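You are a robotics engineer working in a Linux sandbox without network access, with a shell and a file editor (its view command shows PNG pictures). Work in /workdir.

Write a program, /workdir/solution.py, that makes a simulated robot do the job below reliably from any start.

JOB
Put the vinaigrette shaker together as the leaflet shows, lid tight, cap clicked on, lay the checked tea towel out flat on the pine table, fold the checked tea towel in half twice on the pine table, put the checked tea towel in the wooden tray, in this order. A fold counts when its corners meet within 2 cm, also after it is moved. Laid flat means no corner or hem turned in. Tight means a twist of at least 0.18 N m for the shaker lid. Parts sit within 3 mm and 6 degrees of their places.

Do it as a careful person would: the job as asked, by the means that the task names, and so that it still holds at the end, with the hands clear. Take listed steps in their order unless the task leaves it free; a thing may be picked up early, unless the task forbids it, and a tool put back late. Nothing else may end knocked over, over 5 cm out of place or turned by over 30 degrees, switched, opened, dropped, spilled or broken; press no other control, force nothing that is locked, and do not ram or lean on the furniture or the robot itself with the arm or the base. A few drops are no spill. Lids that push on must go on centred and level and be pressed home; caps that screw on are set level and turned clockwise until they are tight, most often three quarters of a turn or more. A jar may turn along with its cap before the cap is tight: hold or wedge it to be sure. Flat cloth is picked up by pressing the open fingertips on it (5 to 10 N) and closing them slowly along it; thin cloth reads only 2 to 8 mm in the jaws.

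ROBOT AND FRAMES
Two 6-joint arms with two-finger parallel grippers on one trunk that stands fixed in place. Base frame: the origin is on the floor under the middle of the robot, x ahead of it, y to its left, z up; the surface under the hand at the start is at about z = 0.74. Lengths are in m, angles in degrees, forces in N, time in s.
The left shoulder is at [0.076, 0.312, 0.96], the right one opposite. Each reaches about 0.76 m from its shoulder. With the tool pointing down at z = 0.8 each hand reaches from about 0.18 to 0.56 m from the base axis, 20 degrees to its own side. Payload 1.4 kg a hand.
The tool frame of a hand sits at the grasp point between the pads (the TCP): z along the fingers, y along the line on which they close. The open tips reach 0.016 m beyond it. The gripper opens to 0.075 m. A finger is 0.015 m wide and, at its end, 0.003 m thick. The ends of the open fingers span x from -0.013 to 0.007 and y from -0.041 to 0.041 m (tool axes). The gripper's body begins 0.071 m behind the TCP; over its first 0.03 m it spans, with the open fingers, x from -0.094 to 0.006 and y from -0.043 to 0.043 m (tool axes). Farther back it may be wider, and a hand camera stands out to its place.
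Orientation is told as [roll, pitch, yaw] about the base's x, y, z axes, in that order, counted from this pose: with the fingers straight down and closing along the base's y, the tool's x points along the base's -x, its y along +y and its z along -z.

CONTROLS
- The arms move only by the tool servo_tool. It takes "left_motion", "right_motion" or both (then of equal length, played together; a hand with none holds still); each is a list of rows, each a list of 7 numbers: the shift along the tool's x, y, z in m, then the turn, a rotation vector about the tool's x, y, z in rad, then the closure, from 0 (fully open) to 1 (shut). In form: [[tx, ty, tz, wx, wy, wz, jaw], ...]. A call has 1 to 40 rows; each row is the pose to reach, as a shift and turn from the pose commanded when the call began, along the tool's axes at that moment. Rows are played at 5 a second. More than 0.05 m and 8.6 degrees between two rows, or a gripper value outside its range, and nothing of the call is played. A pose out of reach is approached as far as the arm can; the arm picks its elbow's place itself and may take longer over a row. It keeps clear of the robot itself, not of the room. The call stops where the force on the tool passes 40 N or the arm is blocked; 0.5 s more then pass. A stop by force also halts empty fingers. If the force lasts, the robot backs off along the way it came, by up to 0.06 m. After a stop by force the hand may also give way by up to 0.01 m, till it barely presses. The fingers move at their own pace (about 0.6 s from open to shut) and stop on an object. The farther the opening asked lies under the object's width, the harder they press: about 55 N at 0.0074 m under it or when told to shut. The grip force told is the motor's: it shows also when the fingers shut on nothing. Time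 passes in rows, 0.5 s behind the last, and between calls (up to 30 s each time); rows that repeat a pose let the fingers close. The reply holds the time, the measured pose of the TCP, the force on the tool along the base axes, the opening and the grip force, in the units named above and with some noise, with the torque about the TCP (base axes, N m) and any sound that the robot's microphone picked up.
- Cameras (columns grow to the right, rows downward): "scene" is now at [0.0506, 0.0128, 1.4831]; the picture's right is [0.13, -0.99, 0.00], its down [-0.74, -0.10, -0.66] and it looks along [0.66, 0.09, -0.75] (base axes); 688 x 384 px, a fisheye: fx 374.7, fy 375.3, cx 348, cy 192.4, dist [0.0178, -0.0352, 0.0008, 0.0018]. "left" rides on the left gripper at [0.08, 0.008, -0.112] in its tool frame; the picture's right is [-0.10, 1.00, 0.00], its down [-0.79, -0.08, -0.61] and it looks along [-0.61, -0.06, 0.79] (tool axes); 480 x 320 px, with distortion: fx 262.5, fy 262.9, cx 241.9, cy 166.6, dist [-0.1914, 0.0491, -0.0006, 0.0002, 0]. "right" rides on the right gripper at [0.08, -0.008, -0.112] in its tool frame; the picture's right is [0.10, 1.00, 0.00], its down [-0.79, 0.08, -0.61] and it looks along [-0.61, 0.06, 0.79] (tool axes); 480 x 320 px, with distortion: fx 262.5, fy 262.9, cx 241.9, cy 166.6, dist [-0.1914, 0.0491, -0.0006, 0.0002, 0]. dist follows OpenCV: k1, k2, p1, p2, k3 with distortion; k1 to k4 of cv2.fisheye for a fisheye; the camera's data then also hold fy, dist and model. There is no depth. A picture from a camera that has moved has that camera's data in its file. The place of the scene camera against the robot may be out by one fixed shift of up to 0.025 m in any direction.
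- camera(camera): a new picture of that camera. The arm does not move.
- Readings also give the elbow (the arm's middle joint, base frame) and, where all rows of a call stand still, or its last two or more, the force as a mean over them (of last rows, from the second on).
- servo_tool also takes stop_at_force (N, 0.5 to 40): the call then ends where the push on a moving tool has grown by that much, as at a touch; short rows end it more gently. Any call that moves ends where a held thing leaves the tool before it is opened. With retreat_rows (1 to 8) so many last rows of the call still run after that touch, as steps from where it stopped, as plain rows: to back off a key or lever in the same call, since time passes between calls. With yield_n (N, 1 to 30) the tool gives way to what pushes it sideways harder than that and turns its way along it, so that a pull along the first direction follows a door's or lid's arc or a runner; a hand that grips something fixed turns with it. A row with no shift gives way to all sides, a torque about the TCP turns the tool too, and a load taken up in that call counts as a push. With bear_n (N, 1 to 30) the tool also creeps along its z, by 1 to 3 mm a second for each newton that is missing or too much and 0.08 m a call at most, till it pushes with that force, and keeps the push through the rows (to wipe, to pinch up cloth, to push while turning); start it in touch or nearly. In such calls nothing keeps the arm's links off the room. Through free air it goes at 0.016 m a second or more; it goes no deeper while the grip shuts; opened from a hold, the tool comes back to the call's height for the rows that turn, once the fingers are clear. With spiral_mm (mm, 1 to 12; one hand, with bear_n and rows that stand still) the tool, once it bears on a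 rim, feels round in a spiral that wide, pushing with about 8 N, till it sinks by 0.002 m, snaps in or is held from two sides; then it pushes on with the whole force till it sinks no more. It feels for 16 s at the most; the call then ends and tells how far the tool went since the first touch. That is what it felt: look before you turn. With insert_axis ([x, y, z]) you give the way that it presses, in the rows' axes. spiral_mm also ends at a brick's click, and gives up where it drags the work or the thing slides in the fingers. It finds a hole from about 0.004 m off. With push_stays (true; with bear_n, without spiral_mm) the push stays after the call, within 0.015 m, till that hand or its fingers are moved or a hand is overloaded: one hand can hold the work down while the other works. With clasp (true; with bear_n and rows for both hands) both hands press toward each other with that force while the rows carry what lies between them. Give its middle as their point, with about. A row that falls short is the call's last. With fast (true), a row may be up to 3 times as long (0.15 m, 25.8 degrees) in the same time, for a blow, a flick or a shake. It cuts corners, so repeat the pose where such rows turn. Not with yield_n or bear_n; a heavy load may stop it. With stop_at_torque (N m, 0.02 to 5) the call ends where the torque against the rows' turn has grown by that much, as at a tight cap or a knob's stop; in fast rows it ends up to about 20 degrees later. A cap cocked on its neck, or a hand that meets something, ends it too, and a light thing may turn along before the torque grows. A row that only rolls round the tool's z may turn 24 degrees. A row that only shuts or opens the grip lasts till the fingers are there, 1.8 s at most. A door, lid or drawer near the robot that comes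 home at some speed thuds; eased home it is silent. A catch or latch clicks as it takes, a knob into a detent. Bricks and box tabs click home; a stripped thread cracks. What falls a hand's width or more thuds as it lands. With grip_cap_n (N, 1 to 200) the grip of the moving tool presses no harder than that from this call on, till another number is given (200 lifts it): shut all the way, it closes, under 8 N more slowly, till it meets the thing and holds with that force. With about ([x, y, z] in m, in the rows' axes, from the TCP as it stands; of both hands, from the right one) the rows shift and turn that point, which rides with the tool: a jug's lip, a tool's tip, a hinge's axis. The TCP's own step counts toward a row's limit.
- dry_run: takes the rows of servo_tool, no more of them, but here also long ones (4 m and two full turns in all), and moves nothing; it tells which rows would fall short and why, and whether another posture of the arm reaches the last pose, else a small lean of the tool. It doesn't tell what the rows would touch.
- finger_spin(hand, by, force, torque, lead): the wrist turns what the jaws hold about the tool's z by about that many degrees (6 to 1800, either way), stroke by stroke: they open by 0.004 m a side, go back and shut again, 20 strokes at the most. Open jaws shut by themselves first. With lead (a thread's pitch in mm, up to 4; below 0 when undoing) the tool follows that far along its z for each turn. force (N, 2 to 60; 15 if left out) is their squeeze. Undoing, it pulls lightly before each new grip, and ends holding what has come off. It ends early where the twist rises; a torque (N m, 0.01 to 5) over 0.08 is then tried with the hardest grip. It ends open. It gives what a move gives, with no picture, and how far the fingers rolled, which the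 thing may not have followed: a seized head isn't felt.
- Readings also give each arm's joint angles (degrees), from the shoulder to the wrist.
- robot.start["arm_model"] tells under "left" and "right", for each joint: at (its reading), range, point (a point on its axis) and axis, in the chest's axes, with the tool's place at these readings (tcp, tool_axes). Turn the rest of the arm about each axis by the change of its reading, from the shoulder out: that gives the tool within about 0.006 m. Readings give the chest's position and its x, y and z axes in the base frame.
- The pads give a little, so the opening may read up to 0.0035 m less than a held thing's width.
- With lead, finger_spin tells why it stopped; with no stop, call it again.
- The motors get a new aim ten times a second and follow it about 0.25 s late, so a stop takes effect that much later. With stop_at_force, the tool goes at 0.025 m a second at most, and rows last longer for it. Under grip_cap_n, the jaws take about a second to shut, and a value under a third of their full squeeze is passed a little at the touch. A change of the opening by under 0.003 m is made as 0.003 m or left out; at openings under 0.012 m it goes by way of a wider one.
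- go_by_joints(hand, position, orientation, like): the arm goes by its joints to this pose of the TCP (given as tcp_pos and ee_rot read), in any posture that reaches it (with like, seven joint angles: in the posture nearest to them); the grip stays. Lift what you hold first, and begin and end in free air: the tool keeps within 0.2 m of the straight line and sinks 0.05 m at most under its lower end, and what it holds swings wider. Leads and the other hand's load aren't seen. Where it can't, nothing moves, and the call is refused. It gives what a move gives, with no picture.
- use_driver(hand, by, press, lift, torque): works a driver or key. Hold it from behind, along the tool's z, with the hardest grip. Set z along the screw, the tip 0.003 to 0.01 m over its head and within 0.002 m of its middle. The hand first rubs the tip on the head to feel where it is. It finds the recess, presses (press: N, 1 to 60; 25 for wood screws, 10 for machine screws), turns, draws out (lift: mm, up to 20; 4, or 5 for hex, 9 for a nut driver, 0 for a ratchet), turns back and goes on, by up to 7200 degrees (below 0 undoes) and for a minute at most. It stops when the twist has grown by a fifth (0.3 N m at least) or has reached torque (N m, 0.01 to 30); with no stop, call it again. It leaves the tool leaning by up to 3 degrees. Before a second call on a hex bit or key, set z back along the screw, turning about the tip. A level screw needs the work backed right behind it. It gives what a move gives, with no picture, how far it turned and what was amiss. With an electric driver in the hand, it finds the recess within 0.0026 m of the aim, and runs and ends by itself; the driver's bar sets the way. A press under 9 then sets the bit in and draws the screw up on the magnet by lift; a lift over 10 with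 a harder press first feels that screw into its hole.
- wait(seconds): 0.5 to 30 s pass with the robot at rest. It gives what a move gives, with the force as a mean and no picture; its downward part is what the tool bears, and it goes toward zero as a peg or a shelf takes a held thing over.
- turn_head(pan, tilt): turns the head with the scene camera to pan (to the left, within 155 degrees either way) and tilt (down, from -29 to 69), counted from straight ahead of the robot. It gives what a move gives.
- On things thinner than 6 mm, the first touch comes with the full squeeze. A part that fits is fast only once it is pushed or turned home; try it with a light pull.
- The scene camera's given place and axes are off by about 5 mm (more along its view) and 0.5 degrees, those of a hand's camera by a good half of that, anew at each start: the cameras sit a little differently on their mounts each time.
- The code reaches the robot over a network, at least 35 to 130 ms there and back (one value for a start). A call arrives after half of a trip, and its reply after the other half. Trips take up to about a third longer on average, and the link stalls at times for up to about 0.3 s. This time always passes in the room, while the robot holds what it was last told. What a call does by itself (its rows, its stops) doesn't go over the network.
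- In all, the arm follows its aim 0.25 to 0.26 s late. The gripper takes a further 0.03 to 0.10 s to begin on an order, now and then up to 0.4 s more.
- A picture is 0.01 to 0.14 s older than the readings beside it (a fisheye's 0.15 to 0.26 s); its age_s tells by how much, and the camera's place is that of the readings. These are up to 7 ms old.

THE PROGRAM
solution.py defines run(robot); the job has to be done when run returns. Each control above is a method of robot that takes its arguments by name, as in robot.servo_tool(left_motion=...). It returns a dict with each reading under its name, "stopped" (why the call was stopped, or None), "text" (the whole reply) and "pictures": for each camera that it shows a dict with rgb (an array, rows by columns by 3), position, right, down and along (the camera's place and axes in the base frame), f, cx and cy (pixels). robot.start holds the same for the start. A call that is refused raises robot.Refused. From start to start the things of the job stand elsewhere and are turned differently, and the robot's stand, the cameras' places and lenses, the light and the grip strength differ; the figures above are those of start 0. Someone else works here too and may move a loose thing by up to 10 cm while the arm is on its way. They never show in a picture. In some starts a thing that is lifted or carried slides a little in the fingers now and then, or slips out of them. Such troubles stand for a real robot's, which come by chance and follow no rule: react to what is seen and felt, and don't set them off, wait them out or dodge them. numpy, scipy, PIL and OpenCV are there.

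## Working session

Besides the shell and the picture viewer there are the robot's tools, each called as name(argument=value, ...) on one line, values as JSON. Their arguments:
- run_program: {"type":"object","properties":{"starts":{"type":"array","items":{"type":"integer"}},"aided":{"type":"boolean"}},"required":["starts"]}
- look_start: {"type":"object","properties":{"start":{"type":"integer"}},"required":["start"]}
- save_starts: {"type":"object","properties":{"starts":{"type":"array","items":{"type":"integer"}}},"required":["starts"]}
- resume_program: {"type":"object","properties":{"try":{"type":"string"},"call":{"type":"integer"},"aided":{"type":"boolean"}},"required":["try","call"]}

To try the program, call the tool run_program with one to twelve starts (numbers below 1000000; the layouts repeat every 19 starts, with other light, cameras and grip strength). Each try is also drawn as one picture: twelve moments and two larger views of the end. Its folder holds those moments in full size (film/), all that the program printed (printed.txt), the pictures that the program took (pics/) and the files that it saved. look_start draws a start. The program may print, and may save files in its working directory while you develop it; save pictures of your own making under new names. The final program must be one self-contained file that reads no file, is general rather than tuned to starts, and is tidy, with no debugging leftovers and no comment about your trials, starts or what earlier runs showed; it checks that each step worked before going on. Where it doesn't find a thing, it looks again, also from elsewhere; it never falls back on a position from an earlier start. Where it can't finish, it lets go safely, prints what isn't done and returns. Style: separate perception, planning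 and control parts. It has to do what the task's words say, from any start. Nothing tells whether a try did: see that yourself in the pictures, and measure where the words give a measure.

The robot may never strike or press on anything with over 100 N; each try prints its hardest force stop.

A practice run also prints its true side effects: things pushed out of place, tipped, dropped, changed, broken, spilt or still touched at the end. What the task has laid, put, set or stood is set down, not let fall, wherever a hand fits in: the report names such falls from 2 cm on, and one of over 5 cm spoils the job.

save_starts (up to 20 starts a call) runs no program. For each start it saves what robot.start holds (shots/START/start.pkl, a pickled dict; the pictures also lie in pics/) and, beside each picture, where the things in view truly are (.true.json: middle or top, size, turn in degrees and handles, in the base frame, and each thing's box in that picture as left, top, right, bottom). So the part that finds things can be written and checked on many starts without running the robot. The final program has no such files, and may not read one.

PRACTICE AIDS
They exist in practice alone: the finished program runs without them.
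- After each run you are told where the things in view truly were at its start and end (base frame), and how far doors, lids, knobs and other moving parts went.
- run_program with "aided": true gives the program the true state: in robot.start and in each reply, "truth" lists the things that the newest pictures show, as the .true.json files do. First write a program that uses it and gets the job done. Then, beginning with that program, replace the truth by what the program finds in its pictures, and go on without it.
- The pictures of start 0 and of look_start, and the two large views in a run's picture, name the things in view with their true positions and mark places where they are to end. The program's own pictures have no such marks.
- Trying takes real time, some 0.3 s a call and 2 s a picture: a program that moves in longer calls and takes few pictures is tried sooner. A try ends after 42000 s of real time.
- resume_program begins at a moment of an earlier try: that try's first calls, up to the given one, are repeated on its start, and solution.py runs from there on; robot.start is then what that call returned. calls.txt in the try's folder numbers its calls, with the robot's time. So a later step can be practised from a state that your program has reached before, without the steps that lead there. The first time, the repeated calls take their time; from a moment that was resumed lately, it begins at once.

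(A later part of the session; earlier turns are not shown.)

```bash
cd /workdir/dev; cat src/30_planning.py
```

```text
# ======================================================================================
# Planning
# ======================================================================================

WIDEST = 0.075
OVERHEAD = 0.935
PLATFORM_FRONT, PLATFORM_TOP = 0.137, 0.89


def box_points(x, y, z):
    """Points all over the faces of a box, given its three ranges."""
    points = np.stack(np.meshgrid(*(np.linspace(*span, int((span[1] - span[0]) / 0.012) + 2) for span in (x, y, z))), -1)
    inner = np.zeros(points.shape[:3], bool)
    inner[1:-1, 1:-1, 1:-1] = True
    return points[~inner]


BODY_BOXES = [((-0.095, 0.012), (-0.08, 0.08), (-0.16, -0.066)), ((0.02, 0.095), (-0.022, 0.022), (-0.14, -0.097))]
BODY_POINTS = np.vstack([box_points(*box) for box in BODY_BOXES])
SNUG_BOXES = [((-0.095, 0.008), (-0.045, 0.045), (-0.16, -0.07)), ((-0.08, -0.008), (-0.08, 0.08), (-0.14, -0.09)), BODY_BOXES[1]]
SNUG_POINTS = np.vstack([box_points(*box) for box in SNUG_BOXES])[::3]
BODY_CORNERS = np.array([corner for box in SNUG_BOXES for corner in itertools.product(*box)])


def gripper_points(gap):
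    """Points on the gripper, in the tool frame. Each finger is a wedge that widens backward."""
    fingers = []
    for z in np.arange(0.016, -0.066, -0.008):
        back = np.interp(z, (-0.065, -0.022, 0, 0.016), (-0.09, -0.04, -0.02, -0.009))
        for x in np.linspace(back, 0.006, int(-back / 0.009) + 2):
            fingers += [(x, side * (gap / 2 + out), z) for side in (-1, 1) for out in (0, 0.003 + 0.28 * (0.016 - z))]
    return np.vstack([fingers, BODY_POINTS])


def platform_gaps(points):
    return np.maximum(points[:, 0] - PLATFORM_FRONT, points[:, 2] - PLATFORM_TOP)


class Room:
    """What a gripper has to keep clear of."""

    def __init__(self, layout, parts, heap=True):
        heights = layout.heights * (layout.heights > BOARD_HEIGHT)
        if heap:
            depth = WORKTOP.cell * ndimage.distance_transform_edt(layout.heap)
            heights = np.maximum(heights, np.minimum(2 * depth, 0.075))
        self.layout = layout
        points = np.vstack([WORKTOP.points(TABLE + heights)[heights > 0]] + [part.surface() for part in parts])
        self.tree, self.plan = cKDTree(points), cKDTree(points[:, :2])

    def distance(self, points):
        """How far the nearest of the points is from anything but the table, up to 3 cm."""
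        return min(self.tree.query(points, distance_upper_bound=0.03)[0].min(), platform_gaps(points).min(), 0.03)

    def clearance(self, pose, gap):
        """The same for a gripper. Its fingertips may come near the table, the rest of it not."""
        local = gripper_points(gap)
        points = pose.to_base(local)
        over = points[:, 2] - TABLE - BOARD_HEIGHT * (self.layout.board.distance(points) < 0)
        return min(self.distance(points), (over + 0.008 * (local[:, 2] > -0.01)).min())

    def elbow_room(self, places):
        """The level distance of places from the nearest thing."""
        return self.plan.query(np.asarray(places)[..., :2])[0]


def body_gaps(balls):
    """How much room an arm's balls have before the robot keeps them from its own platform and trunk."""
    x, y, z = balls.T
    beyond = np.array([[x - 0.181, z - 0.854], [x, abs(y) - 0.2]])
    return np.linalg.norm(np.maximum(beyond, 0), axis=1).min(0) - Chain.RADII


def arm_gaps(postures):
    """The room between the two arms at {arm: joint angles}: for each ball of one, and for the grippers' bodies."""
    these, those = (arm.chain.balls(q) for arm, q in postures.items())
    this, that = (arm.chain.forward(q) for arm, q in postures.items())
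    points = that.to_local(this.to_base(SNUG_POINTS))
    beyond = [abs(points - np.mean(box, 1)) - np.ptp(box, axis=1) / 2 for box in SNUG_BOXES]
    bodies = [(norm(np.maximum(each, 0)) + np.minimum(each.max(1), 0)).min() for each in beyond]
    return vec((norm(these[:, None] - those) - Chain.RADII[:, None] - Chain.RADII).min(0), bodies)


def arm_gap(arms, poses):
    """The least room between the two arms at {arm: Pose}; an arm that is not named stays where it is."""
    return arm_gaps({arm: arm.joints_for(poses[arm]) if arm in poses else arm.goal for arm in arms}).min()


def leant_into_reach(arm, pose, margin=5, about=None):
    """The pose, leant about its TCP or another point no more than it takes for the arm to reach it; or None."""
    side = np.cross(heading(arm.outward(pose.p)), UP)
    for lean in sorted(range(-39, 121, 3), key=abs):
        leant = pose.turned(rotation(side * lean), pose.p if about is None else about)
        if arm.margin(leant) > margin:
            return leant
    return None


def reaching(arm, point, yaw=None, lean=0.0):
    """A pose at a point, as near to this yaw and outward lean as the arm can do."""
    out = arm.outward(point)
    yaw = out if yaw is None else out + np.clip(wrap(yaw - out), -100, 100)
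    pose = leant_into_reach(arm, Pose(vec(point), tool_axes(yaw, lean, out)))
    if pose is None:
        raise Trouble(f"the {arm.name} arm does not reach {np.round(point, 2)}")
    return pose


def overhead(arm, pose, height=OVERHEAD):
    """The pose, raised to a height at which the hand passes over everything."""
    raised = Pose(at_height(pose.p, max(pose.p[2], height)), pose.R)
    return leant_into_reach(arm, raised) or reaching(arm, raised.p)


def parking(arm):
    return Pose(vec(0.2, 0.5 * arm.side, 1.0), tool_axes(40 * arm.side, 10))


def board_viewpoints(arm, board):
    """Poses, high over the parts, from which a hand's camera sees the board in varied ways."""
    x, y = board.centre
    if arm.side > 0:
        places = [(0.24, y + 0.02, 0.94, 0), (x - 0.02, y + 0.09, 0.94, -80), (0.44, y - 0.02, 0.95, -110),
                  (x - 0.02, y - 0.09, 0.94, 75), (0.26, y - 0.17, 0.97, 40), (0.40, y - 0.2, 0.96, 70)]
    else:
        places = [(0.23, y - 0.17, 0.96, 25), (0.26, y - 0.24, 0.94, 65), (0.36, y - 0.20, 0.95, 95),
                  (0.42, y - 0.27, 0.93, 125), (0.34, y - 0.36, 0.98, 90)]
    return [reaching(arm, vec(point), yaw) for *point, yaw in places]


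def tray_viewpoints(arm, tray):
    x, y = tray.centre
    places = [(x + 0.02, y - 0.02, 0.95, 40), (x + 0.09, y, 0.96, -10), (x, y - 0.03, 0.95, -95)]
    return [reaching(arm, vec(point), yaw) for *point, yaw in places]


def search_viewpoints(arm, board, wide):
    """Poses from which the camera covers where the parts may be; `wide` gives other ones."""
    y = board.centre[1]
    if wide:
        places = [(0.3, y + 0.16, 1.0, 30), (0.48, y + 0.1, 0.97, -60), (0.5, y - 0.1, 0.97, 0),
                  (0.42, y - 0.27, 0.97, -30), (0.27, y - 0.25, 0.97, -100), (0.27, y - 0.05, 0.97, 60)]
    else:
        places = [(0.3, y + 0.05, 0.97, -60), (0.47, y, 0.96, -20), (0.45, y - 0.17, 0.96, -40), (0.3, y - 0.17, 0.97, 30)]
    return [reaching(arm, vec(point), yaw) for *point, yaw in places]


def close_viewpoints(arm, part, room):
    """Two poses from which the camera sees a part from close by and from different sides: end on, if a small one lies."""
    point = vec(np.clip(part.middle[0], 0.26, 0.5), part.middle[1], max(part.surface()[:, 2].max() + 0.07, 0.86))
    poses, yaws = [], arm.outward(point) + vec(-45, 45)
    if 45 < part.tilt < 135 and not part.kind.tall:
        yaws = bearing(part.axis) + vec(0, 180)
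    for yaw in yaws:
        choices = [reaching(arm, point + UP * rise, yaw) for rise in (0, 0.04, 0.08)]
        poses.append(next((pose for pose in choices if room.clearance(pose, WIDEST) > 0.025), choices[-1]))
    return poses


@dataclass
class Grasp:
    """How a kind of part is taken: the TCP's height over its foot, and the squeeze."""
    height: float
    force: float


GRASPS = {BOTTLE: Grasp(0.105, 35), STRAINER: Grasp(0.0245, 20), LID: Grasp(0.02, 45), CAP: Grasp(0.02, 40),
          OPEN_SHAKER: Grasp(0.105, 35), SHAKER: Grasp(LID_SEAT + 0.02, 45)}


def gap_for(kind):
    return min(2 * kind.radius + 0.022, WIDEST)


def awkwardness(arm, pose, room, gap, rise=0.04, sink=0.0):
    """The cost of a pose that is come at from above, and aimed under by `sink` to press; infinite where it can't be used."""
    poses = (pose, pose.raised(rise))
    margin = min(arm.margin(each) for each in poses)
    clearance = min(room.clearance(each, gap) for each in poses) if margin > 3 else 0
    if clearance < 0.005:
        return math.inf
    q = arm.joints_for(pose)
    spare = body_gaps(arm.chain.balls(q) - UP * sink).min()
    if spare < -0.004:
        return math.inf
    return 3 * max(1 - margin / 15, 0) + 4 * max(1 - clearance / 0.02, 0) + 6 * max(1 - spare / (0.03 - 0.7 * sink), 0) + abs(q[5]) / 120


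def best(options):
    """The choice of the cheapest (cost, choice), or None if none can be used."""
    cost, choice = min(options, key=lambda option: option[0], default=(math.inf, None))
    return choice if cost < math.inf else None


def spun(pose, angle):
    return Pose(pose.p, pose.R @ rotation(UP * angle))


def plan_grasp(arm, part, room):
    """The tool's pose for taking a part that stands or leans, or None."""
    options, gap = [], gap_for(part.kind)
    for (lean, aside), spin in itertools.product([(lean, 0) for lean in range(-30, 31, 10)] + [(-35, 0.005)], range(0, 360, 15)):
        tips = Pose(vec(aside, 0, GRASPS[part.kind].height - 0.01), tool_axes(0, lean))
        pose = spun(part.pose, spin).then(tips.backed(0.01))
        options.append((awkwardness(arm, pose, room, gap) + abs(lean) / 8 + 1000 * aside + 8 * abs(pose.R[2, 1]), pose))
    return best(options)


def plan_placing(arm, grip, goal, room, roll=None, step=5):
    """The tool's pose that puts a part, held at `grip` in the tool frame, in the place of `goal`.

    The part is round, so the tool may be anywhere about it: by choice at this wrist roll.
    """
    options = []
    for spin in range(0, 360, step):
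        pose = goal.pose.turned(rotation(UP * spin), goal.middle).then(grip.inverse())
        cost = awkwardness(arm, pose, room, gap_for(goal.kind))
        if roll is not None and cost < math.inf:
            cost += abs(arm.joints_for(pose)[5] - roll) / 8
        options.append((cost, pose))
    return best(options)


def free_places(arm, room, radius, clear):
    """Level places, in easy reach, for a foot of this radius, with their costs: `clear` off all else is best."""
    layout = room.layout
    points = Grid((0.27, 0.52), (-0.15, 0.55), 0.01).points(TABLE).reshape(-1, 3)
    edge, space = layout.board.distance(points), room.elbow_room(points)
    points[edge < 0, 2] += BOARD_HEIGHT
    reach = norm((points - arm.chain.base)[:, :2])
    usable = (abs(edge) > radius + 0.012) & (space > radius + 0.025) & (reach < 0.42) & (reach > 0.26)
    usable &= layout.at(points, grown(layout.bare, -22)) > 0
    costs = 40 * np.maximum(clear - space, 0) + 8 * abs(reach - 0.34)
    return points[usable], costs[usable]


def plan_site(arm, room, bottle):
    """Where to stand the bottle for the work: on the pine by choice, where its rim shows best."""
    points, costs = free_places(arm, room, BOTTLE.radius, 0.11)
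    left_of_board = points[:, 1] > room.layout.board.centre[1]
    costs = costs + 0.7 * (points[:, 2] > TABLE) + 0.7 * left_of_board + 2 * norm((points - bottle.middle)[:, :2])
    return best(zip(costs, points))


def plan_stand(arm, room):
    """Where the shaker is to end: beyond the board from where the towel will lie."""
    points, costs = free_places(arm, room, BOTTLE.radius, 0.11)
    return best(zip(costs + 20 * abs(room.layout.board.centre[1] + 0.24 - points[:, 1]), points))


def standing(kind, foot):
    return Part(kind, Pose(vec(foot), np.eye(3)))


@dataclass
class Move:
    """How a part is taken, how it is to lie afterward, and the tool's pose that sets it down so."""
    grasp: Pose
    goal: Part
    placing: Pose


def fallen_grasps(arm, part, room, pitches, wanted):
    """The usable (cost, grasp) choices across a fallen part, cheapest first.

    At a positive pitch the fingers point toward its foot.
    """
    kind, options = part.kind, []
    height = 0.07 if kind.tall else 0.013 if part.tilt < 120 else min(0.013, kind.height - 0.013)
    ways = [bearing(-part.axis)] if part.tilt < 170 else range(0, 360, 30)
    for pitch, way, side in itertools.product(pitches, ways, (0, 180)):
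        pose = Pose(part.at(height), tool_axes(way + side, pitch, way)).backed(0 if kind.tall else 0.009)
        options.append((awkwardness(arm, pose, room, gap_for(kind)) + abs(pitch - wanted) / 20, pose))
    return sorted((option for option in options if option[0] < math.inf), key=lambda option: option[0])


def turned_in_hand(part, grasp, turn, place):
    """The part, taken with a grasp, turned by a rotation vector and set down on a place."""
    pose = grasp.then(grip_on(part, grasp))
    return resting(Part(part.kind, pose.turned(rotation(turn), pose.p)), place)


def raisings(arm, part, site, room):
    """The (cost, Move) choices that stand a fallen part on the site, or turn it at least a quarter toward that."""
    for cost, grasp in fallen_grasps(arm, part, room, range(30, 61, 5), 50)[:20]:
        for most in (105,) if part.kind.tall else (105, 97, 90) if part.kind is STRAINER else (105, 90, 78):
            goal = turned_in_hand(part, grasp, unit(np.cross(UP, grasp.R[:, 2])) * min(part.tilt, most), site)
            if placing := plan_placing(arm, grip_on(part, grasp), goal, room, step=20):
                yield cost + awkwardness(arm, placing, room, gap_for(part.kind)) + (105 - most) / 4, Move(grasp, goal, placing)
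                break


def relayings(arm, part, site, room):
    """The (cost, Move) choices that lay a lying part where, and turn it so that, it is easily raised."""
    kind, (points, costs) = part.kind, free_places(arm, room, 0.045, 0.1)
    for (cost, grasp), point in itertools.product(fallen_grasps(arm, part, room, range(-40, 41, 10), 0)[:3], points[np.argsort(costs)][:60:6]):
        for turn in (90, -90, 135, -135, 180):
            goal = turned_in_hand(part, grasp, UP * (arm.outward(point) + turn - bearing(part.axis)), point)
            placing = goal.pose.then(grip_on(part, grasp).inverse())
            level = len({room.layout.board.distance(goal.at(share * kind.height)) < 0.005 for share in (0, 0.5, 1)}) == 1
            if level and room.distance(goal.surface()) > 0.015 and awkwardness(arm, placing, room, gap_for(kind)) < 4:
                for later, _ in itertools.islice(raisings(arm, goal, site, room), 1):
                    yield cost + later, Move(grasp, goal, placing)


def plan_raising(arm, part, room):
    """The next Move toward standing a fallen part up, or None."""
    site = plan_site(arm, room, part)
    options = list(raisings(arm, part, site, room))
    if part.tilt < 170 and not any(cost < (5 if part.kind.tall else 16) for cost, _ in options):
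        options += [(cost + 1, move) for cost, move in itertools.islice(relayings(arm, part, site, room), 8)]
    return best(options)


STROKE, THREAD_PITCH = 105, 0.004
MEETING = vec(0.36, 0.22, 0.99)


def screwing_grasp(arm, point):
    """The pose at a point from which the wrist has its whole stroke to turn clockwise."""
    return reaching(arm, point, arm.outward(point) + STROKE)


def screwing(arm, centre, angle):
    """The poses that turn what the tool holds clockwise about an upright, as far as the arm can."""
    poses = []
    for turned in np.linspace(0, angle, math.ceil(abs(angle) / 5) + 1)[1:]:
        pose = arm.target.turned(rotation(-UP * turned), centre).raised(-THREAD_PITCH * max(turned, 0) / 360)
        if arm.margin(pose) < 3:
            break
        poses.append(pose)
    return poses


def bottle_hold(arm, shaker):
    """The level pose in which this arm holds the bottle that hangs from its lid."""
    point = shaker.at(0.025)
    return Pose(point, tool_axes(arm.outward(point), 90))
```

```bash
cd /workdir/dev; cat src/24_parts.py; sed -n 1,40p src/10_geometry.py; grep -n "^def \|^class " src/10_geometry.py src/20_view.py src/22_calibration.py
```

```text
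@dataclass(frozen=True)
class Kind:
    """A round part. Rings are (radius, height over its foot). A contour is a cue and the solids,
    each spanned by rings, inside whose joint outline that cue is high. Other contours may hold when
    it is `aloft` or has `fallen`, and then the `hollow` of this radius in its foot may show.
    `doubt` is the share of the contours that a picture has to bear out."""
    name: str
    rings: tuple
    contours: tuple
    doubt: float = 0.6
    holes: bool = False
    aloft: tuple = ()
    fallen: tuple = ()
    hollow: float = 0.0

    @property
    def tall(self):
        return self.height > 0.1

    @property
    def radius(self):
        return max(radius for radius, _ in self.rings)

    @property
    def height(self):
        return self.rings[-1][1]


def on_bottle(name, kind, seat):
    """The bottle with a part on it, made out by that part."""
    def raised(rings):
        return tuple((radius, height + seat) for radius, height in rings)

    contours = tuple((cue, raised(rings)) for cue, rings in kind.contours)
    return Kind(name, BOTTLE.rings[:2] + raised(kind.rings), contours, 0.5, kind.holes, fallen=(BOTTLE.contours[0], contours[0]))


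BOTTLE = Kind("bottle", ((0.028, 0.0), (0.028, 0.092), (0.0245, 0.1), (0.0245, 0.12)),
              (("glass", ((0.027, 0.0), (0.027, 0.094)), ((0.024, 0.1), (0.024, 0.119))), ("line", ((0.025, 0.119),))), 0.3)
LID_OUTLINE = ("teal", ((0.0277, 0.001), (0.0285, 0.0235), (0.009, 0.038)))
LID = Kind("lid", ((0.0295, 0.0), (0.0295, 0.023), (0.0095, 0.029), (0.0095, 0.038)),
           (LID_OUTLINE, ("hole", ((0.0053, 0.0365),))), fallen=(LID_OUTLINE,), hollow=0.0255)
STRAINER = Kind("strainer", ((0.019, 0.0), (0.0245, 0.008), (0.0245, 0.014)), (("light", ((0.0243, 0.014),)),), holes=True,
                fallen=(("pale", ((0.019, 0.0), (0.0243, 0.011), (0.0243, 0.014))),), hollow=0.0165)
CAP_RINGS = (0.0135, 0.0), (0.0135, 0.017)
CAP = Kind("cap", CAP_RINGS, (("light", ((0.013, 0.017),)),), aloft=(("plain", CAP_RINGS),), fallen=(("pale", CAP_RINGS),), hollow=0.0105)
STRAINER_SEAT, LID_SEAT, CAP_SEAT = 0.112, 0.103, 0.1295
OPEN_SHAKER = on_bottle("bottle with the strainer", STRAINER, STRAINER_SEAT)
SHAKER = on_bottle("shaker", LID, LID_SEAT)
HOLE_CIRCLE, HOLE_RADIUS = 0.0105, 0.0025


def ring_points(rings, count=48):
    """Points on rings; a ring that is off the axis has its middle's x and y as further entries."""
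    turns = np.linspace(0, 2 * np.pi, count, endpoint=False)
    return np.vstack([np.c_[r * np.cos(turns), r * np.sin(turns), np.full(count, h)] + (vec(middle, 0) if middle else 0)
                      for r, h, *middle in rings])


@dataclass
class Part:
    """A part with the pose of its foot; the pose's z is the part's axis."""
    kind: Kind
    pose: Pose

    @property
    def axis(self):
        return self.pose.R[:, 2]

    @property
    def tilt(self):
        return angle_between(self.axis, UP)

    @property
    def fallen(self):
        return self.tilt > 45

    @property
    def middle(self):
        return self.at(self.kind.height / 2)

    @property
    def top(self):
        return self.at(self.kind.height)

    def at(self, height):
        return self.pose.p + self.axis * height

    def surface(self):
        radii, heights = np.transpose(self.kind.rings)
        levels = np.linspace(0, self.kind.height, int(self.kind.height / 0.008) + 2)
        return self.pose.to_base(ring_points(zip(np.interp(levels, heights, radii), levels), 24))

    def footprint(self, grid):
        mask = np.zeros(grid.shape, np.uint8)
        hull = cv2.convexHull(grid.cells(self.surface())[:, ::-1].round().astype(np.int32))
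        return cv2.fillConvexPoly(mask, hull, 1) > 0


def part_at(kind, middle, axis=UP):
    return Part(kind, Pose(vec(middle) - axis * kind.height / 2, rotation_between(UP, axis)))


class Cues:
    """Images of a view in which the parts stand out, each with a mask of where it tells nothing."""

    def __init__(self, view, layout):
        colours = Colours(view)
        self.view, self.white = view, np.clip(colours.cloth * 1.25, 0, 1)
        red, green = colours.image[..., 0], colours.image[..., 1]
        teal = np.clip((green - red) / (green + red + 25) * 2, 0, 1)
        robot = grown(grown(colours.dark & (teal < 0.2), -5), 8)
        ground = view.on_level(np.indices(red.shape[::-1])[:, ::4, ::4].T, TABLE + 0.004)
        on_board = cv2.resize(layout.board.distance(ground), red.shape[::-1]) < 0
        cluttered = cv2.resize(layout.at(ground, ~layout.bare | grown(layout.heap, 4)), red.shape[::-1]) > 0.1
        tint = -colours.red - np.median(-colours.red[on_board]) if on_board.any() else 0
        glass = np.where(on_board, tint / 0.08, colours.cloth / 0.45) * (teal < 0.3)
        light = green / colours.pine
        line = cv2.morphologyEx(np.log(colours.image[..., 2] + 10), cv2.MORPH_TOPHAT, disc(3))
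        self.images = {"teal": teal, "light": light * 3, "hole": -np.log(light + 0.05),
                       "glass": np.clip(glass, -0.3, 1.3), "line": line * 3, "plain": self.white * (1 - teal)}
        self.images.update(dark=self.images["hole"], pale=self.white + light)
        self.blind = dict.fromkeys(self.images, robot)
        self.blind["plain"] = grown(grown(colours.dark & (self.white < 0.5) & (teal < 0.2), -3), 7)
        self.blind["glass"] = robot | cluttered | grown(on_board, 5) & ~grown(on_board, -5)

    def hide(self, part):
        """Takes what a part covers out of account."""
        hull = cv2.convexHull(self.view.project(part.surface()).round().astype(np.int32))
        covered = grown(cv2.fillConvexPoly(np.zeros(self.white.shape, np.uint8), hull, 1), 4)
        self.blind = {cue: mask | covered for cue, mask in self.blind.items()}

    def level(self, image, z):
        return self.view.from_above(image.astype(np.float32), SHELF, z)

    def weight(self, cue, z, reach=0):
        """How much the cue counts in each cell of a level: more where the camera is near."""
        seen = grown(self.level(~self.blind[cue], z) > 0.95, -reach)
        return seen * np.minimum(0.3 / norm(SHELF.points(z) - self.view.pose.p), 1)


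def outline_of(view, pose, rings, spacing=4.0):
    """Points, in the part's frame, on the outline of rings in a view, with their pixel normals."""
    points = ring_points(rings)
    pixels = view.project(pose.to_base(points))
    hull = cv2.convexHull(pixels.astype(np.float32), returnPoints=False)[:, 0]
    hull = np.append(hull, hull[0])
    marks = np.r_[0, np.cumsum(norm(np.diff(pixels[hull], axis=0)))]
    places = np.linspace(0, marks[-1], int(np.clip(marks[-1] / spacing, 8, 80)), endpoint=False)
    points = np.array([np.interp(places, marks, column) for column in points[hull].T]).T
    pixels = view.project(pose.to_base(points))
    along = unit(np.roll(pixels, -1, 0) - np.roll(pixels, 1, 0))
    return points, pixels, np.c_[along[:, 1], -along[:, 0]]


def joint_outline(view, pose, solids):
    """Like outline_of, less the points that another of the solids covers."""
    outlines, kept = [outline_of(view, pose, rings) for rings in solids], []
    for outline in outlines:
        free = np.ones(len(outline[0]), bool)
        for _, pixels, normals in (other for other in outlines if other is not outline):
            free &= ((outline[1][:, None] - pixels) * normals).sum(-1).max(1) > 0
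        kept.append([column[free] for column in outline])
    return [np.vstack(columns) for columns in zip(*kept)]


def shows_hollow(shot, part):
    return part.kind.hollow > 0 and part.axis @ unit(part.middle - shot.view.pose.p) > 0.33


def contours_in(shot, part):
    """A part's contours. The strainer's include its holes, turned as the picture shows them."""
    kind = part.kind
    contours = part.fallen and kind.fallen or part.pose.p[2] > TABLE + 0.03 and kind.aloft or kind.contours
    contours += (("dark", ((kind.hollow, 0.0),)),) * bool(shows_hollow(shot, part))
    if not kind.holes or 45 < part.tilt < 135:
        return contours
    plate = kind.height - 0.003 * part.fallen
    circle = ring_points([(HOLE_CIRCLE, plate)], 72)
    darkness = sample(shot.images["hole"], shot.view.project(part.pose.to_base(circle)))
    phase = np.angle(darkness @ np.exp(6j * np.arctan2(circle[:, 1], circle[:, 0])), deg=True) / 6
    middles = [np.zeros(2)] + [HOLE_CIRCLE * heading(phase + angle)[:2] for angle in range(0, 360, 60)]
    return contours + tuple(("hole", ((HOLE_RADIUS, plate, *middle),)) for middle in middles)


def fit_part(part, shots, spread, reaches=(9, 6, 4, 3, 2), rests_on=None, bloom=1e-3):
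    """Moves a part until its contours lie on the edges in the Cues `shots`.

    spread: how far it may shift (mm) along and turn (degrees) about its own axes. Each of
    several pictures may also slide by a pixel or two, for what the calibration has left, and
    the part may look larger or smaller by about `bloom` pixels.
    Returns the part and the share of its visible contours that the pictures bear out.
    """
    kind, middle = part.kind, UP * part.kind.height / 2
    spread = vec(spread, bloom, [1.5 if len(shots) > 1 else 1e-3] * 2 * len(shots))

    def posed(x):
        turn = rotation(vec(x[3:5], 0))
        return part.pose.then(Pose(x[:3] / 1000 + middle - turn @ middle, turn))

    def priors(x):
        if rests_on is None:
            return x / spread
        return vec(x / spread, (posed(x).to_base(ring_points(kind.rings))[:, 2].min() - rests_on) / 0.0004)

    def misses(x):
        pose, slides = posed(x), x[6:].reshape(-1, 2)
        return x[5] + np.concatenate([((shots[k].view.project(pose.to_base(points)) + slides[k] - found) * normals).sum(1)
                                      for k, points, found, normals in edges])

    x = np.zeros(len(spread))
    for reach in reaches:
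        edges, visible = [], 0
        for k, shot, (cue, *solids) in [(k, shot, contour) for k, shot in enumerate(shots)
                                        for contour in contours_in(shot, Part(kind, posed(x)))]:
            points, pixels, normals = joint_outline(shot.view, posed(x), solids)
            if cue == "hole" and (reach > 6 or np.ptp(pixels, axis=0).max() < 4.5):
                continue
            pixels = pixels + x[6:].reshape(-1, 2)[k]
            offsets, falls = steepest_fall(shot.images[cue], pixels, normals, min(reach, 3) if cue == "hole" else reach)
            found = pixels + normals * offsets[:, None]
            seen = shot.view.shows(found) & (sample(shot.blind[cue].astype(np.float32), found) < 0.1)
            good = seen & (falls > 0.12)
            if good.any():
                edges.append((k, points[good], found[good], normals[good]))
            visible += seen.sum()
        if sum(len(edge[1]) for edge in edges) < 8:
            return part, 0.0
        x = robust_fit(misses, priors, x, spread, max(reach / 4, 0.5), weight=0.6)
    return Part(kind, posed(x)), np.exp(-(misses(x) / 1.5) ** 2).sum() / max(visible, 20)


def support_under(part, board):
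    """The height of what the part's lowest point rests on."""
    if part.fallen:
        on_board = max(board.distance(part.at(share * part.kind.height)) for share in (0.17, 0.67)) < 0
    else:
        on_board = part.tilt < 7 and board.distance(part.middle) < 0.6 * part.kind.rings[0][0]
    return TABLE + BOARD_HEIGHT * on_board


def resting(part, place):
    """The part, shifted so that it rests on a place."""
    return Part(part.kind, part.pose.shifted(place - at_height(part.middle, part.surface()[:, 2].min())))


def fit_resting(part, shots, board, reaches=(9, 6, 4, 3)):
    """Fits a part that stands, leans or lies on the table or the board."""
    free = 25.0 if abs(board.distance(part.middle)) < part.kind.radius + 0.01 or part.tilt > 7 else 3.0
    part, _ = fit_part(part, shots, vec(15, 15, 15 if 60 < part.tilt < 120 else 4, free, free), reaches)
    if part.tilt < 7:
        part, free = part_at(part.kind, part.middle), 0.01
    return fit_part(part, shots, vec(5, 5, 5, free, free), (3, 2), support_under(part, board))


ATTITUDES = {STRAINER: (0, 179), CAP: (0, 90, 179), LID: (0, 90, 150)}


def fit_any_way(part, shots, board):
    """Like fit_resting, but tries the other ways in which the part can lie where the pictures leave a doubt."""
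    def merit(fit):
        return fit[1] + 0.1 * any(shows_hollow(shot, fit[0]) for shot in shots)

    kind, first = part.kind, fit_resting(part, shots, board)
    guesses = [part_at(kind, part.middle, -part.axis)] * (kind.tall and part.fallen)
    if kind is STRAINER or part.fallen or first[1] < 0.75:
        for tilt, way in itertools.product(ATTITUDES.get(kind, ()), range(0, 360, 45)):
            if 0 < tilt < 170 or not way:
                guess = part_at(kind, first[0].middle, rotation(heading(way) * tilt) @ UP)
                guesses.append(resting(guess, at_height(guess.middle, support_under(guess, board))))
    return max([first] + [fit_resting(guess, shots, board) for guess in guesses], key=merit)


def grip_on(part, hand):
    """A part's pose in the frame of a hand, once the flat pads have closed on it."""
    axis, middle, across = unit(hand.R.T @ part.axis * (1, 0, 1)), hand.to_local(part.middle) * (1, 0, 1), vec(0, 1, 0)
    return Pose(middle - axis * part.kind.height / 2, np.c_[np.cross(across, axis), across, axis])


def fit_held(part, shot):
    """Fits a part in the fingers, where it can slide along the pads and pivot between them."""
    spread, bloom = (vec(1.3, 0.7, 2.5, 1, 2), 1.5) if part.kind is CAP else (vec(4, 0.7, 4, 1.5, 6), 0.2)
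    guesses = [Part(part.kind, part.pose.shifted(shot.view.hand.R[:, 2] * slid)) for slid in (0, 0.006)]
    fits = [fit_part(guess, [shot], spread, (8, 5, 3, 2), bloom=bloom) for guess in guesses]
    return fits[int(fits[1][1] > fits[0][1] + 0.1)]


SHELF = Grid((0.17, 0.68), (-0.30, 0.58), 0.002)


def blurred(image, radius):
    return cv2.filter2D(image.astype(np.float32), -1, disc(radius) / np.float32(disc(radius).sum()))


def around(image, radius):
    """What lies at this radius from each cell, in twelve directions."""
    shifts = (np.c_[np.eye(2), radius * heading(angle)[:2]] for angle in range(0, 360, 30))
    return np.array([cv2.warpAffine(image, shift, image.shape[::-1]) for shift in shifts])


def agreed(shots, cue, z, score, reach=0):
    """The mean of the views' scores on a level, low where few of them see it."""
    weights = [shot.weight(cue, z, reach) for shot in shots]
    return sum(score(shot, z) * weight for shot, weight in zip(shots, weights)) / (sum(weights) + 0.25)


def teal_disc(shots, z):
    return blurred(agreed(shots, "teal", z, lambda shot, z: shot.level(shot.images["teal"], z)), 14)


def lid_scores(shots):
    yield teal_disc(shots, TABLE + 0.02), TABLE + 0.024, UP


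def shaker_scores(shots):
    yield teal_disc(shots, TABLE + LID_SEAT + 0.02), TABLE + 0.003 + SHAKER.height / 2, UP


def pierced_disc(shots, level):
    """The strainer's top is a white disc whose middle the holes make darker."""
    def score(shot, z):
        light, white = shot.level(shot.images["light"], z) + 0.1, shot.level(shot.white, z)
        rim = np.sort(around(light, 9), axis=0)[:6].mean(0)
        holes = np.clip(1 - blurred(light, 6) / (rim + 0.01), 0, 0.15) / 0.15
        return cv2.dilate(holes * blurred(white, 11) ** 4, disc(2))

    return blurred(agreed(shots, "light", level, score, 8), 1)


def strainer_scores(shots):
    yield pierced_disc(shots, TABLE + 0.019), TABLE + 0.013, UP


def open_shaker_scores(shots):
    yield pierced_disc(shots, TABLE + 0.003 + OPEN_SHAKER.height), TABLE + 0.003 + OPEN_SHAKER.height / 2, UP


def cap_scores(shots):
    """Its top is a white disc that is lighter than what lies round it, on every side."""
    def score(shot, z):
        light, white = np.log(shot.level(shot.images["light"], z) + 0.1), shot.level(shot.white, z)
        steps = np.sort(np.clip(around(light, 4.5) - around(light, 9), -0.2, 0.15), axis=0)
        return cv2.dilate(np.maximum(steps[:6].mean(0), 0) / 0.15 * blurred(white, 4) ** 2, disc(1))

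    for z in (TABLE + 0.017, TABLE + 0.023):
        yield blurred(agreed(shots, "light", z, score, 6), 1), z - 0.0085, UP


def bottle_scores(shots):
    """Its glass tints what lies behind it: at three heights if it stands, in a strip if it lies."""
    def glass(shot, z):
        return shot.level(np.clip(shot.images["glass"], 0, 1), z)

    low, middle, high = (agreed(shots, "glass", TABLE + height, glass) for height in (0.03, 0.06, 0.09))
    filled = np.minimum.reduce([blurred(layer, 12) for layer in (low, middle, high)])
    yield filled - 0.5 * blurred(middle, 30), TABLE + 0.063, UP
    offsets = (np.indices((81, 81)).transpose(1, 2, 0) - 40) * SHELF.cell
    for yaw in range(0, 180, 10):
        distance = Slab(np.zeros(2), yaw, (0.115, 0.052)).distance(offsets)
        inside, outside = distance < 0, (distance > 0.004) & (distance < 0.016)
        kernel = (inside / inside.sum() - 0.7 * outside / outside.sum()).astype(np.float32)
        yield cv2.filter2D(low.astype(np.float32), -1, kernel), TABLE + 0.028, heading(yaw)


SCORES = {SHAKER: shaker_scores, LID: lid_scores, OPEN_SHAKER: open_shaker_scores, STRAINER: strainer_scores,
          BOTTLE: bottle_scores, CAP: cap_scores}


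def find_part(kind, shots, board, taken):
    """Searches the views for a part, outside the cells `taken`. Returns it, or None."""
    layers = list(SCORES[kind](shots))
    scores = np.where(taken, -1, [layer[0] for layer in layers])
    best = (0.0, None)
    for _ in range(3):
        layer, *cell = np.unravel_index(scores.argmax(), scores.shape)
        score, (_, z, axis) = scores.max(), layers[layer]
        if score < max(0.15, best[0]):
            break
        part, support = fit_any_way(part_at(kind, vec(SHELF.place(cell), z), axis), shots, board)
        trace("find", kind.name, score, support, part.middle, part.tilt)  #DBG
        if support > 0.55 * kind.doubt and min(score, 1) * support > best[0]:
            best = (min(score, 1) * support, part)
        scores[:, norm(SHELF.points(0)[..., :2] - SHELF.place(cell)) < kind.radius] = -1
    return best[1]


def find_parts(kinds, views, layout, known=()):
    """The parts of these kinds that the views show, as {kind: part}."""
    shots = [Cues(view, layout) for view in views]
    taken = layout.at(SHELF.points(0), grown(~layout.bare, 5) | layout.heap) > 0
    for part in known:
        taken |= grown(part.footprint(SHELF), 4)
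    found = {}
    for kind in SCORES:
        part = kind in kinds and find_part(kind, shots, layout.board, taken)
        if part:
            found[kind] = part
            taken |= grown(part.footprint(SHELF), 4)
    return found
"""Assembles the vinaigrette shaker, then lays out, folds and puts away the tea towel.

The file has five parts: geometry, perception (pictures to things), planning (things to
poses), control (poses to calls on the robot) and the job itself. Lengths are in metres,
angles in degrees, and poses are true ones: the readings are corrected by a calibration
that the robot makes at the start.
"""
import contextlib
import functools
import itertools
import math
import re
from dataclasses import dataclass, replace

import cv2
import numpy as np
from scipy import ndimage
from scipy.optimize import least_squares
from scipy.spatial import cKDTree
from scipy.spatial.transform import Rotation

TABLE = 0.74
UP = np.array([0.0, 0.0, 1.0])


class Trouble(Exception):
    """A step of the job did not work out."""


class Dropped(Trouble):
    """What a hand held has left it."""


# ======================================================================================
# Geometry
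# ======================================================================================

def vec(*parts):
    return np.hstack(parts).astype(float)

src/10_geometry.py:26:class Trouble(Exception):
src/10_geometry.py:30:class Dropped(Trouble):
src/10_geometry.py:38:def vec(*parts):
src/10_geometry.py:42:def norm(v):
src/10_geometry.py:46:def unit(v):
src/10_geometry.py:50:def heading(angle):
src/10_geometry.py:55:def bearing(v):
src/10_geometry.py:59:def wrap(angle, period=360):
src/10_geometry.py:63:def angle_between(a, b):
src/10_geometry.py:67:def at_height(point, z):
src/10_geometry.py:71:def rotation(rotvec):
src/10_geometry.py:76:def rotvec_of(matrix):
src/10_geometry.py:80:def rotation_between(a, b):
src/10_geometry.py:84:def cross2(a, b):
src/10_geometry.py:91:def tool_axes(yaw, lean=0.0, toward=None):
src/10_geometry.py:98:class Pose:
src/10_geometry.py:131:class Chain:
src/20_view.py:7:def camera_pose(picture):
src/20_view.py:13:def corrected(pose, error):
src/20_view.py:18:class View:
src/20_view.py:75:class Grid:
src/20_view.py:99:def sample(image, pixels):
src/20_view.py:103:def disc(radius):
src/20_view.py:107:def grown(mask, radius):
src/20_view.py:113:class Colours:
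src/20_view.py:136:def steepest_fall(image, pixels, normals, reach):
src/20_view.py:148:def robust_fit(misses, priors, x, spread, scale, weight=1.0):
src/20_view.py:164:class Slab:
src/20_view.py:197:def best_rectangle(inside, around, grid, size, yaws):
src/20_view.py:218:def find_board(view):
src/20_view.py:227:def find_tray(view):
src/20_view.py:242:def fingertip_pixels(view, mount):
src/22_calibration.py:4:class Shot:
src/22_calibration.py:13:class Calibration:
```

```bash
cd /workdir/dev; python3 a1.py 109 | cut -c1-150 | head -90; cat fake.py | head -60; cat dry.py mk.sh
```

```text
T:the left hand has no hold 2 | 155:161 0.62(180)>0.38(240) | 164:332 0.99(6)>0.52(145)
T:the right hand has no hold 3 | 152:208 0.96(14)>0.39(224) | 152:277 0.39(224)>0.19(283) | 161:284 0.95(39)>0.47(207)
astride-1 2 | 156:341 0.98(29)>0.97(42) | 163:428 0.97(24)>0.97(8)
astride1 11 | 153:275 0.98(29)>0.99(10) | 154:258 0.89(114)>0.98(12) | 156:219 0.96(50)>0.99(23) | 156:277 0.98(16)>0.97(28) | 156:378 0.97(42)>0.93(2
blunt-1 2 | 153:222 0.93(56)>0.97(33) | 155:336 0.88(57)>0.93(33)
blunt1 3 | 153:176 0.81(142)>0.93(56) | 155:304 0.98(27)>0.88(57) | 161:222 0.98(18)>0.95(39)
open:lay1 14 | 152:154 0.16(317)>0.96(12) | 153:138 0.17(322)>0.81(142) | 154:207 0.16(320)>0.89(114) | 155:246 0.38(240)>0.95(42) | 156:159 0.17(309)
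open:none 5 | 152:333 0.19(283)>0.36(158) | 155:134 0.15(323)>0.62(180) | 158:185 0.16(319)>0.35(200) | 159:117 0.16(315)>0.36(183) | 163:208 0.63(228
pat 19 | 152:179 0.96(12)>0.96(14) | 153:245 0.97(33)>0.98(29) | 153:297 0.99(10)>0.99(7) | 154:281 0.98(12)>0.99(4) | 155:270 0.95(42)>0.98(27) | 156
"""A kinematic stand-in that replays one scene picture, to catch plain errors in motion code."""
from env import *
class FakeRig(Rig):
    def __init__(s,run,cp='cal'):
        s.L=load_log(run); st=unplain(pickle.loads(s.L['states'][cp][1])); s.arms,s.scene_error,s.extra=st; s.left,s.right=s.arms; s.sounds=[]; s.rows=0; sol_dev.RIG[0]=s; s.views=[]; s.room=None; s.worst=1
    def _servo(s,arms,motions,options):
        s.rows+=len(next(iter(motions.values())))
        for a in arms: a.q=a.goal.copy(); a.opening=max(a.gap,0.004); a.force=-a.load*1.2
        return False
    def play(s,tracks,**o):
        if s.room:
            for a,steps in tracks.items():
                for st in steps:
                    P=a.chain.true_pose(st.q,a.errors); c=s.room.distance(P.to_base(gripper_points(st.gap)))
                    if c<0.005: print('  close',a.name,P.p,round(c,3)); break
        return Rig.play(s,tracks,**o)
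    def look(s,arm=None): return s.view
def body_gap(arm,q): return body_gaps(arm.chain.balls(q)).min()
def guard_play(s,tracks,**o):
    n=len(next(iter(tracks.values()))); g=[arm_gap(s.arms,{a:a.chain.true_pose(tracks[a][k].q,a.errors) for a in tracks}) for k in range(n)]; b=[body_gap(a,st.q) for a in tracks for st in tracks[a]]
    if min(g)<0.028 or min(b)<0.003: print('  guard',round(min(g),3),np.argmin(g),n,round(min(b),3),[tracks[a][-1] and a.chain.forward(tracks[a][-1].q).p for a in tracks])
    return _play(s,tracks,**o)
_play=FakeRig.play; FakeRig.play=guard_play
"""dry.py LIB CLASS 'body' RUN:CHECKPOINT : runs a body on a kinematic robot that always sees the checkpoint's scene picture"""
from fake import *
run,cp=sys.argv[4].split(':'); run=glob.glob(f'/workdir/runs/{run}*')[0].split('/')[-1]
rig=FakeRig(run,cp); layout,parts=rig.extra[:2]; job=getattr(sol_dev,sys.argv[2])(rig,layout,parts.values()); L,R=rig.arms; sol_dev.PARTS[0]=parts
rig.view=[v for v in rig.L['views'] if v.fisheye and v.call<=rig.L['states'][cp][0]][-1]; sol_dev.TRUTH.update(rig.view.truth); rig.room=job.room
g=vars(sol_dev); g.update(job=job,rig=rig,L=L,R=R); exec(open(sys.argv[1]).read(),g); exec(sys.argv[3],g); print('rows',rig.rows)
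#!/bin/bash
# mk.sh LIB CLASS 'body' RUN:CHECKPOINT...
cd /workdir/dev; cat $1 > /tmp/x.py; printf 'def body(robot):\n    job=resume(robot,%s); rig=job.rig; L,R=rig.arms\n    %s\n' "$2" "$3" >> /tmp/x.py; shift 3; python3 build.py /tmp/x.py "$@"
```

```bash
cd /workdir/dev; cat > /tmp/r.py <<'E'
from fake import *
rig=FakeRig('109_start154','aflat'); layout,parts=rig.extra[:2]; job=FirstFold(rig,layout,parts.values()); L,R=rig.arms
def show(arm,xs,sgn):
  for yaw in (-8,0,8):
    for y in (-0.17,-0.1,-0.03,0.04):
        out=[]
        for x in xs:
            inw=yaw+(0 if sgn>0 else 180); p=vec(x,y,TABLE)+heading(inw)*0.012
            P=plan_ridge(arm,p,inw,job.room,0.06,0,22)
            out.append('   -    ' if P is None else f"{np.degrees(np.arcsin(P.R[:,2]@heading(inw))):3.0f}/{yaw_of(P):4.0f}")
        print(yaw,y,*out)
show(L,(0.205,0.215,0.225,0.235,0.25,0.27),1)
show(R,(0.56,0.575,0.59,0.605,0.62),-1)
import glob
for r in sorted(glob.glob('/workdir/runs/109*')):
    n=r.split('/')[-1]; l=load_log(n,False); k=next(k for k in l['states'] if 'laid' in k); lay=unplain(pickle.loads(l['states'][k][1]))[2][0]; s=plan_spread(lay); print(n,s.centre,s.yaw,round(s.centre[0]+room_beyond(lay,s),3),np.round(lane(lay),2))
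E
python3 - <<'E'
import sys; sys.path.insert(0,'/workdir/dev'); exec(open('/tmp/r.py').read())
E
```

```text
-8 -0.17    -        -        -        -        -        -    
-8 -0.1    -     -24/  -8 -21/  -8 -18/  -8 -15/  -8  -9/  -8
-8 -0.03 -33/  -8 -30/  -8 -27/  -8 -21/  -8 -18/  -8  -9/  -8
-8 0.04 -33/  -8 -30/  -8 -27/  -8 -21/  -8 -18/  -8  -9/  -8
0 -0.17    -        -     -18/ 180 -15/ 180 -12/ 180  -6/ 180
0 -0.1 -33/  -0 -30/  -0 -24/  -0 -21/  -0 -15/  -0  -9/  -0
0 -0.03 -33/  -0 -30/  -0 -27/  -0 -21/  -0 -18/  -0  -9/  -0
0 0.04 -33/  -0 -30/  -0 -27/  -0 -21/  -0 -18/  -0  -9/  -0
8 -0.17 -30/-172 -27/-172 -21/-172 -18/-172 -12/-172  -6/-172
8 -0.1 -33/   8 -30/   8 -27/   8 -21/   8 -18/   8  -9/   8
8 -0.03 -33/   8 -30/   8 -27/   8 -21/   8 -18/   8  -9/   8
8 0.04 -33/   8 -30/   8 -27/   8 -21/   8 -18/   8  -9/   8
-8 -0.17  -9/  -8 -12/  -8 -15/  -8 -18/  -8 -21/  -8
-8 -0.1 -15/  -8 -18/  -8 -21/  -8 -24/  -8 -27/  -8
-8 -0.03 -24/  -8 -27/  -8 -30/  -8 -33/  -8 -36/  -8
-8 0.04 -36/  -8 -39/  -8 -42/  -8 -42/  -8    -    
0 -0.17  -9/  -0 -12/  -0 -15/  -0 -18/  -0 -21/  -0
0 -0.1 -15/  -0 -18/  -0 -21/  -0 -24/  -0 -27/  -0
0 -0.03 -21/  -0 -24/  -0 -27/  -0 -30/  -0 -33/  -0
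0 0.04 -33/  -0 -36/  -0 -39/  -0 -42/  -0 -42/  -0
8 -0.17  -9/   8 -12/   8 -15/   8 -18/   8 -21/   8
8 -0.1 -12/   8 -15/   8 -18/   8 -24/   8 -27/   8
8 -0.03 -21/   8 -24/   8 -27/   8 -30/   8 -33/   8
8 0.04 -30/   8 -33/   8 -36/   8 -39/   8 -42/   8
109_start152 [ 0.405 -0.075] 0 0.601 [-0.35  0.16]
109_start153 [ 0.405 -0.045] -6 0.615 [-0.29  0.17]
109_start154 [0.405 0.015] -6 0.615 [-0.23  0.21]
109_start155 [ 0.405 -0.08 ] 0 0.605 [-0.35  0.17]
109_start156 [ 0.405 -0.075] 0 0.581 [-0.35  0.16]
109_start158 [ 0.405 -0.07 ] -6 0.611 [-0.33  0.18]
109_start159 [ 0.405 -0.025] -6 0.612 [-0.27  0.18]
109_start161 [0.405 0.02 ] -2 0.615 [-0.25  0.24]
109_start163 [ 0.405 -0.08 ] -2 0.611 [-0.34  0.15]
109_start164 [ 0.405 -0.055] 2 0.586 [-0.32  0.16]
109_start166 [ 0.405 -0.12 ] 0 0.615 [-0.39  0.09]
109_start167 [ 0.405 -0.07 ] 4 0.614 [-0.34  0.17]
```

```bash
cd /workdir/dev; cat > /tmp/r.py <<'E'
from fake import *
rig=FakeRig('109_start154','aflat'); layout,parts=rig.extra[:2]; L,R=rig.arms
for yc in (0.015,-0.08):
 for yaw in (0,45,75):
  out=[]
  for x in (0.195,0.18,0.165):
    ways={a:[Station(vec(xx,yc+a.side*0.225,TABLE+h),a.side*-yaw,UPRIGHT) for xx,h in ((0.35,0.3),(x,0.37),(x,0.33))] for a in rig.arms}
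    try:
        r=plan_carry(rig.arms,ways); out.append([(mm(lean_of(p[-1])[:2]/1000),round(yaw_of(p[-1])),mm(norm(p[-1].to_base(TIPS)-ways[a][-1].point)),mm(body_gap(a,a.joints_for(p[-1])))) for a,p in r.items()])
    except Trouble as t: out.append(str(t))
  print(yc,yaw,*out,sep='\n   ')
E
python3 - <<'E'
import sys; sys.path.insert(0,'/workdir/dev'); exec(open('/tmp/r.py').read())
E
grep -h -B3 -A3 "\] hang" /workdir/runs/109_start156/trace.txt | cut -c1-200 | head -30
```

```text
0.015
   0
   [([33, -13], 0, 0, 57), ([24, 15], 0, 0, 47)]
   [([34, -14], 0, 0, 49), ([27, 17], 0, 0, 35)]
   [([31, -14], -1, 0, 45), ([29, 20], 0, 0, 26)]
0.015
   45
   [([31, -17], -45, 0, 55), ([22, 17], 45, 0, 62)]
   [([31, -20], -45, 0, 52), ([23, 20], 45, 0, 53)]
   [([28, -20], -45, 0, 51), ([24, 23], 45, 0, 49)]
0.015
   75
   [([30, -21], -75, 0, 51), ([21, 20], 75, 0, 52)]
   [([28, -21], -74, 0, 50), ([21, 23], 75, 0, 47)]
   [([24, -22], -74, 0, 49), ([22, 27], 75, 0, 45)]
-0.08
   0
   [([17, -19], 0, 0, 54), ([35, -1], 0, 0, 33)]
   [([17, -21], 0, 0, 39), ([34, -1], 0, 0, 32)]
   [([18, -21], 0, 0, 23), ([31, -1], 0, 0, 32)]
-0.08
   45
   [([16, -20], -45, 0, 66), ([34, 5], 45, 0, 52)]
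   [([15, -21], -45, 0, 65), ([31, 5], 44, 0, 51)]
   [([15, -23], -45, 0, 57), ([32, 6], 41, 0, 46)]
-0.08
   75
   [([14, -21], -75, 0, 62), ([31, 7], 74, 0, 52)]
   [([14, -22], -75, 0, 58), ([29, 8], 71, 0, 50)]
   [([12, -25], -75, 0, 50), ([34, 10], 66, 0, 48)]
[145] carry 0.273 [(40, 40, -45, 0), (30, 30, -95, 0)]
[147] stretched 0.3999 0.4799 0.458 3.76 open 0.1 top 1.1 [ 0.56  -0.317  0.791] [0.605 0.158 0.773] [0.557 0.164 1.066] [ 0.581 -0.304  1.062]
[147] carry 0.256 [(41, 41, -45, 0), (30, 30, -95, 0)]
[149] hang [[559, -316, 49], [607, 160, 34], [558, 163, 327], [578, -303, 320]] []
[149] carry 0.159 [(41, 30, -45, 0), (29, 11, -95, 0)]
[150] aim left [ 0.5  1.1 -3.7  2.4  1.4 -0.1]
[151] landed [[575, -322, 1], [583, 172, 5], [239, 168, 28], [274, -301, 1]] []
--
[204] carry 0.34 [(28, 28, 44, 0), (36, 36, -45, 0)]
[206] stretched 0.4596 0.4996 0.4779 4.85 open 0.1 top 1.097 [ 0.218 -0.322  1.088] [0.196 0.175 1.097] [0.188 0.174 0.748] [ 0.232 -0.295  0.779]
[206] carry 0.329 [(26, 26, 44, 0), (36, 36, -45, 0)]
[208] hang [[201, -320, 332], [181, 174, 342], [192, 174, 1], [216, -303, 23]] []
[208] carry 0.266 [(24, 10, 44, 0), (35, 18, -45, 0)]
[210] landed [[559, -329, 11], [545, 160, 36], [225, 182, 10], [236, -296, 1]] []
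[212] pressed [([0, 1, 2], (7.3)), ([-7, 3, 2], (6.5))]
--
[261] carry 0.325 [(26, 26, 44, 0), (36, 36, -45, 0)]
[263] stretched 0.4527 0.4727 0.4637 3.12 open 0.11 top 1.087 [ 0.222 -0.318  1.087] [0.211 0.173 1.084] [0.245 0.156 0.742] [ 0.218 -0.31   0.771]
[263] carry 0.322 [(25, 25, 44, 0), (35, 35, -44, 0)]
[265] hang [[206, -318, 335], [197, 172, 339], [247, 155, 4], [205, -302, 24]] []
[265] carry 0.238 [(23, 17, 44, 0), (35, 18, -45, 0)]
[267] landed [[567, -326, 11], [561, 158, 41], [231, 177, 7], [256, -316, 7]] []
[270] pressed [([4, -1, 3], (6.3)), ([1, -1, 2], (8.2))]
--
[326] carry 0.259 [(40, 40, -44, 0), (38, 38, 45, 0)]
[328] stretched 0.4282 0.4882 0.4568 3.085 open 0.1 top 1.103 [ 0.587 -0.327  0.779] [0.589 0.163 0.775] [0.564 0.156 1.065] [ 0.583 -0.318  1.08 ]
[328] carry 0.233 [(39, 39, -44, 0), (36, 36, 45, 0)]
[330] hang [[586, -339, 25], [595, 151, 4], [572, 154, 297], [583, -320, 325]] []
[330] carry 0.125 [(39, 31, -44, 0), (35, 19, 45, 0)]
[332] landed [[573, -345, 4], [604, 150, 10], [247, 167, 14], [281, -305, 8]] []
```

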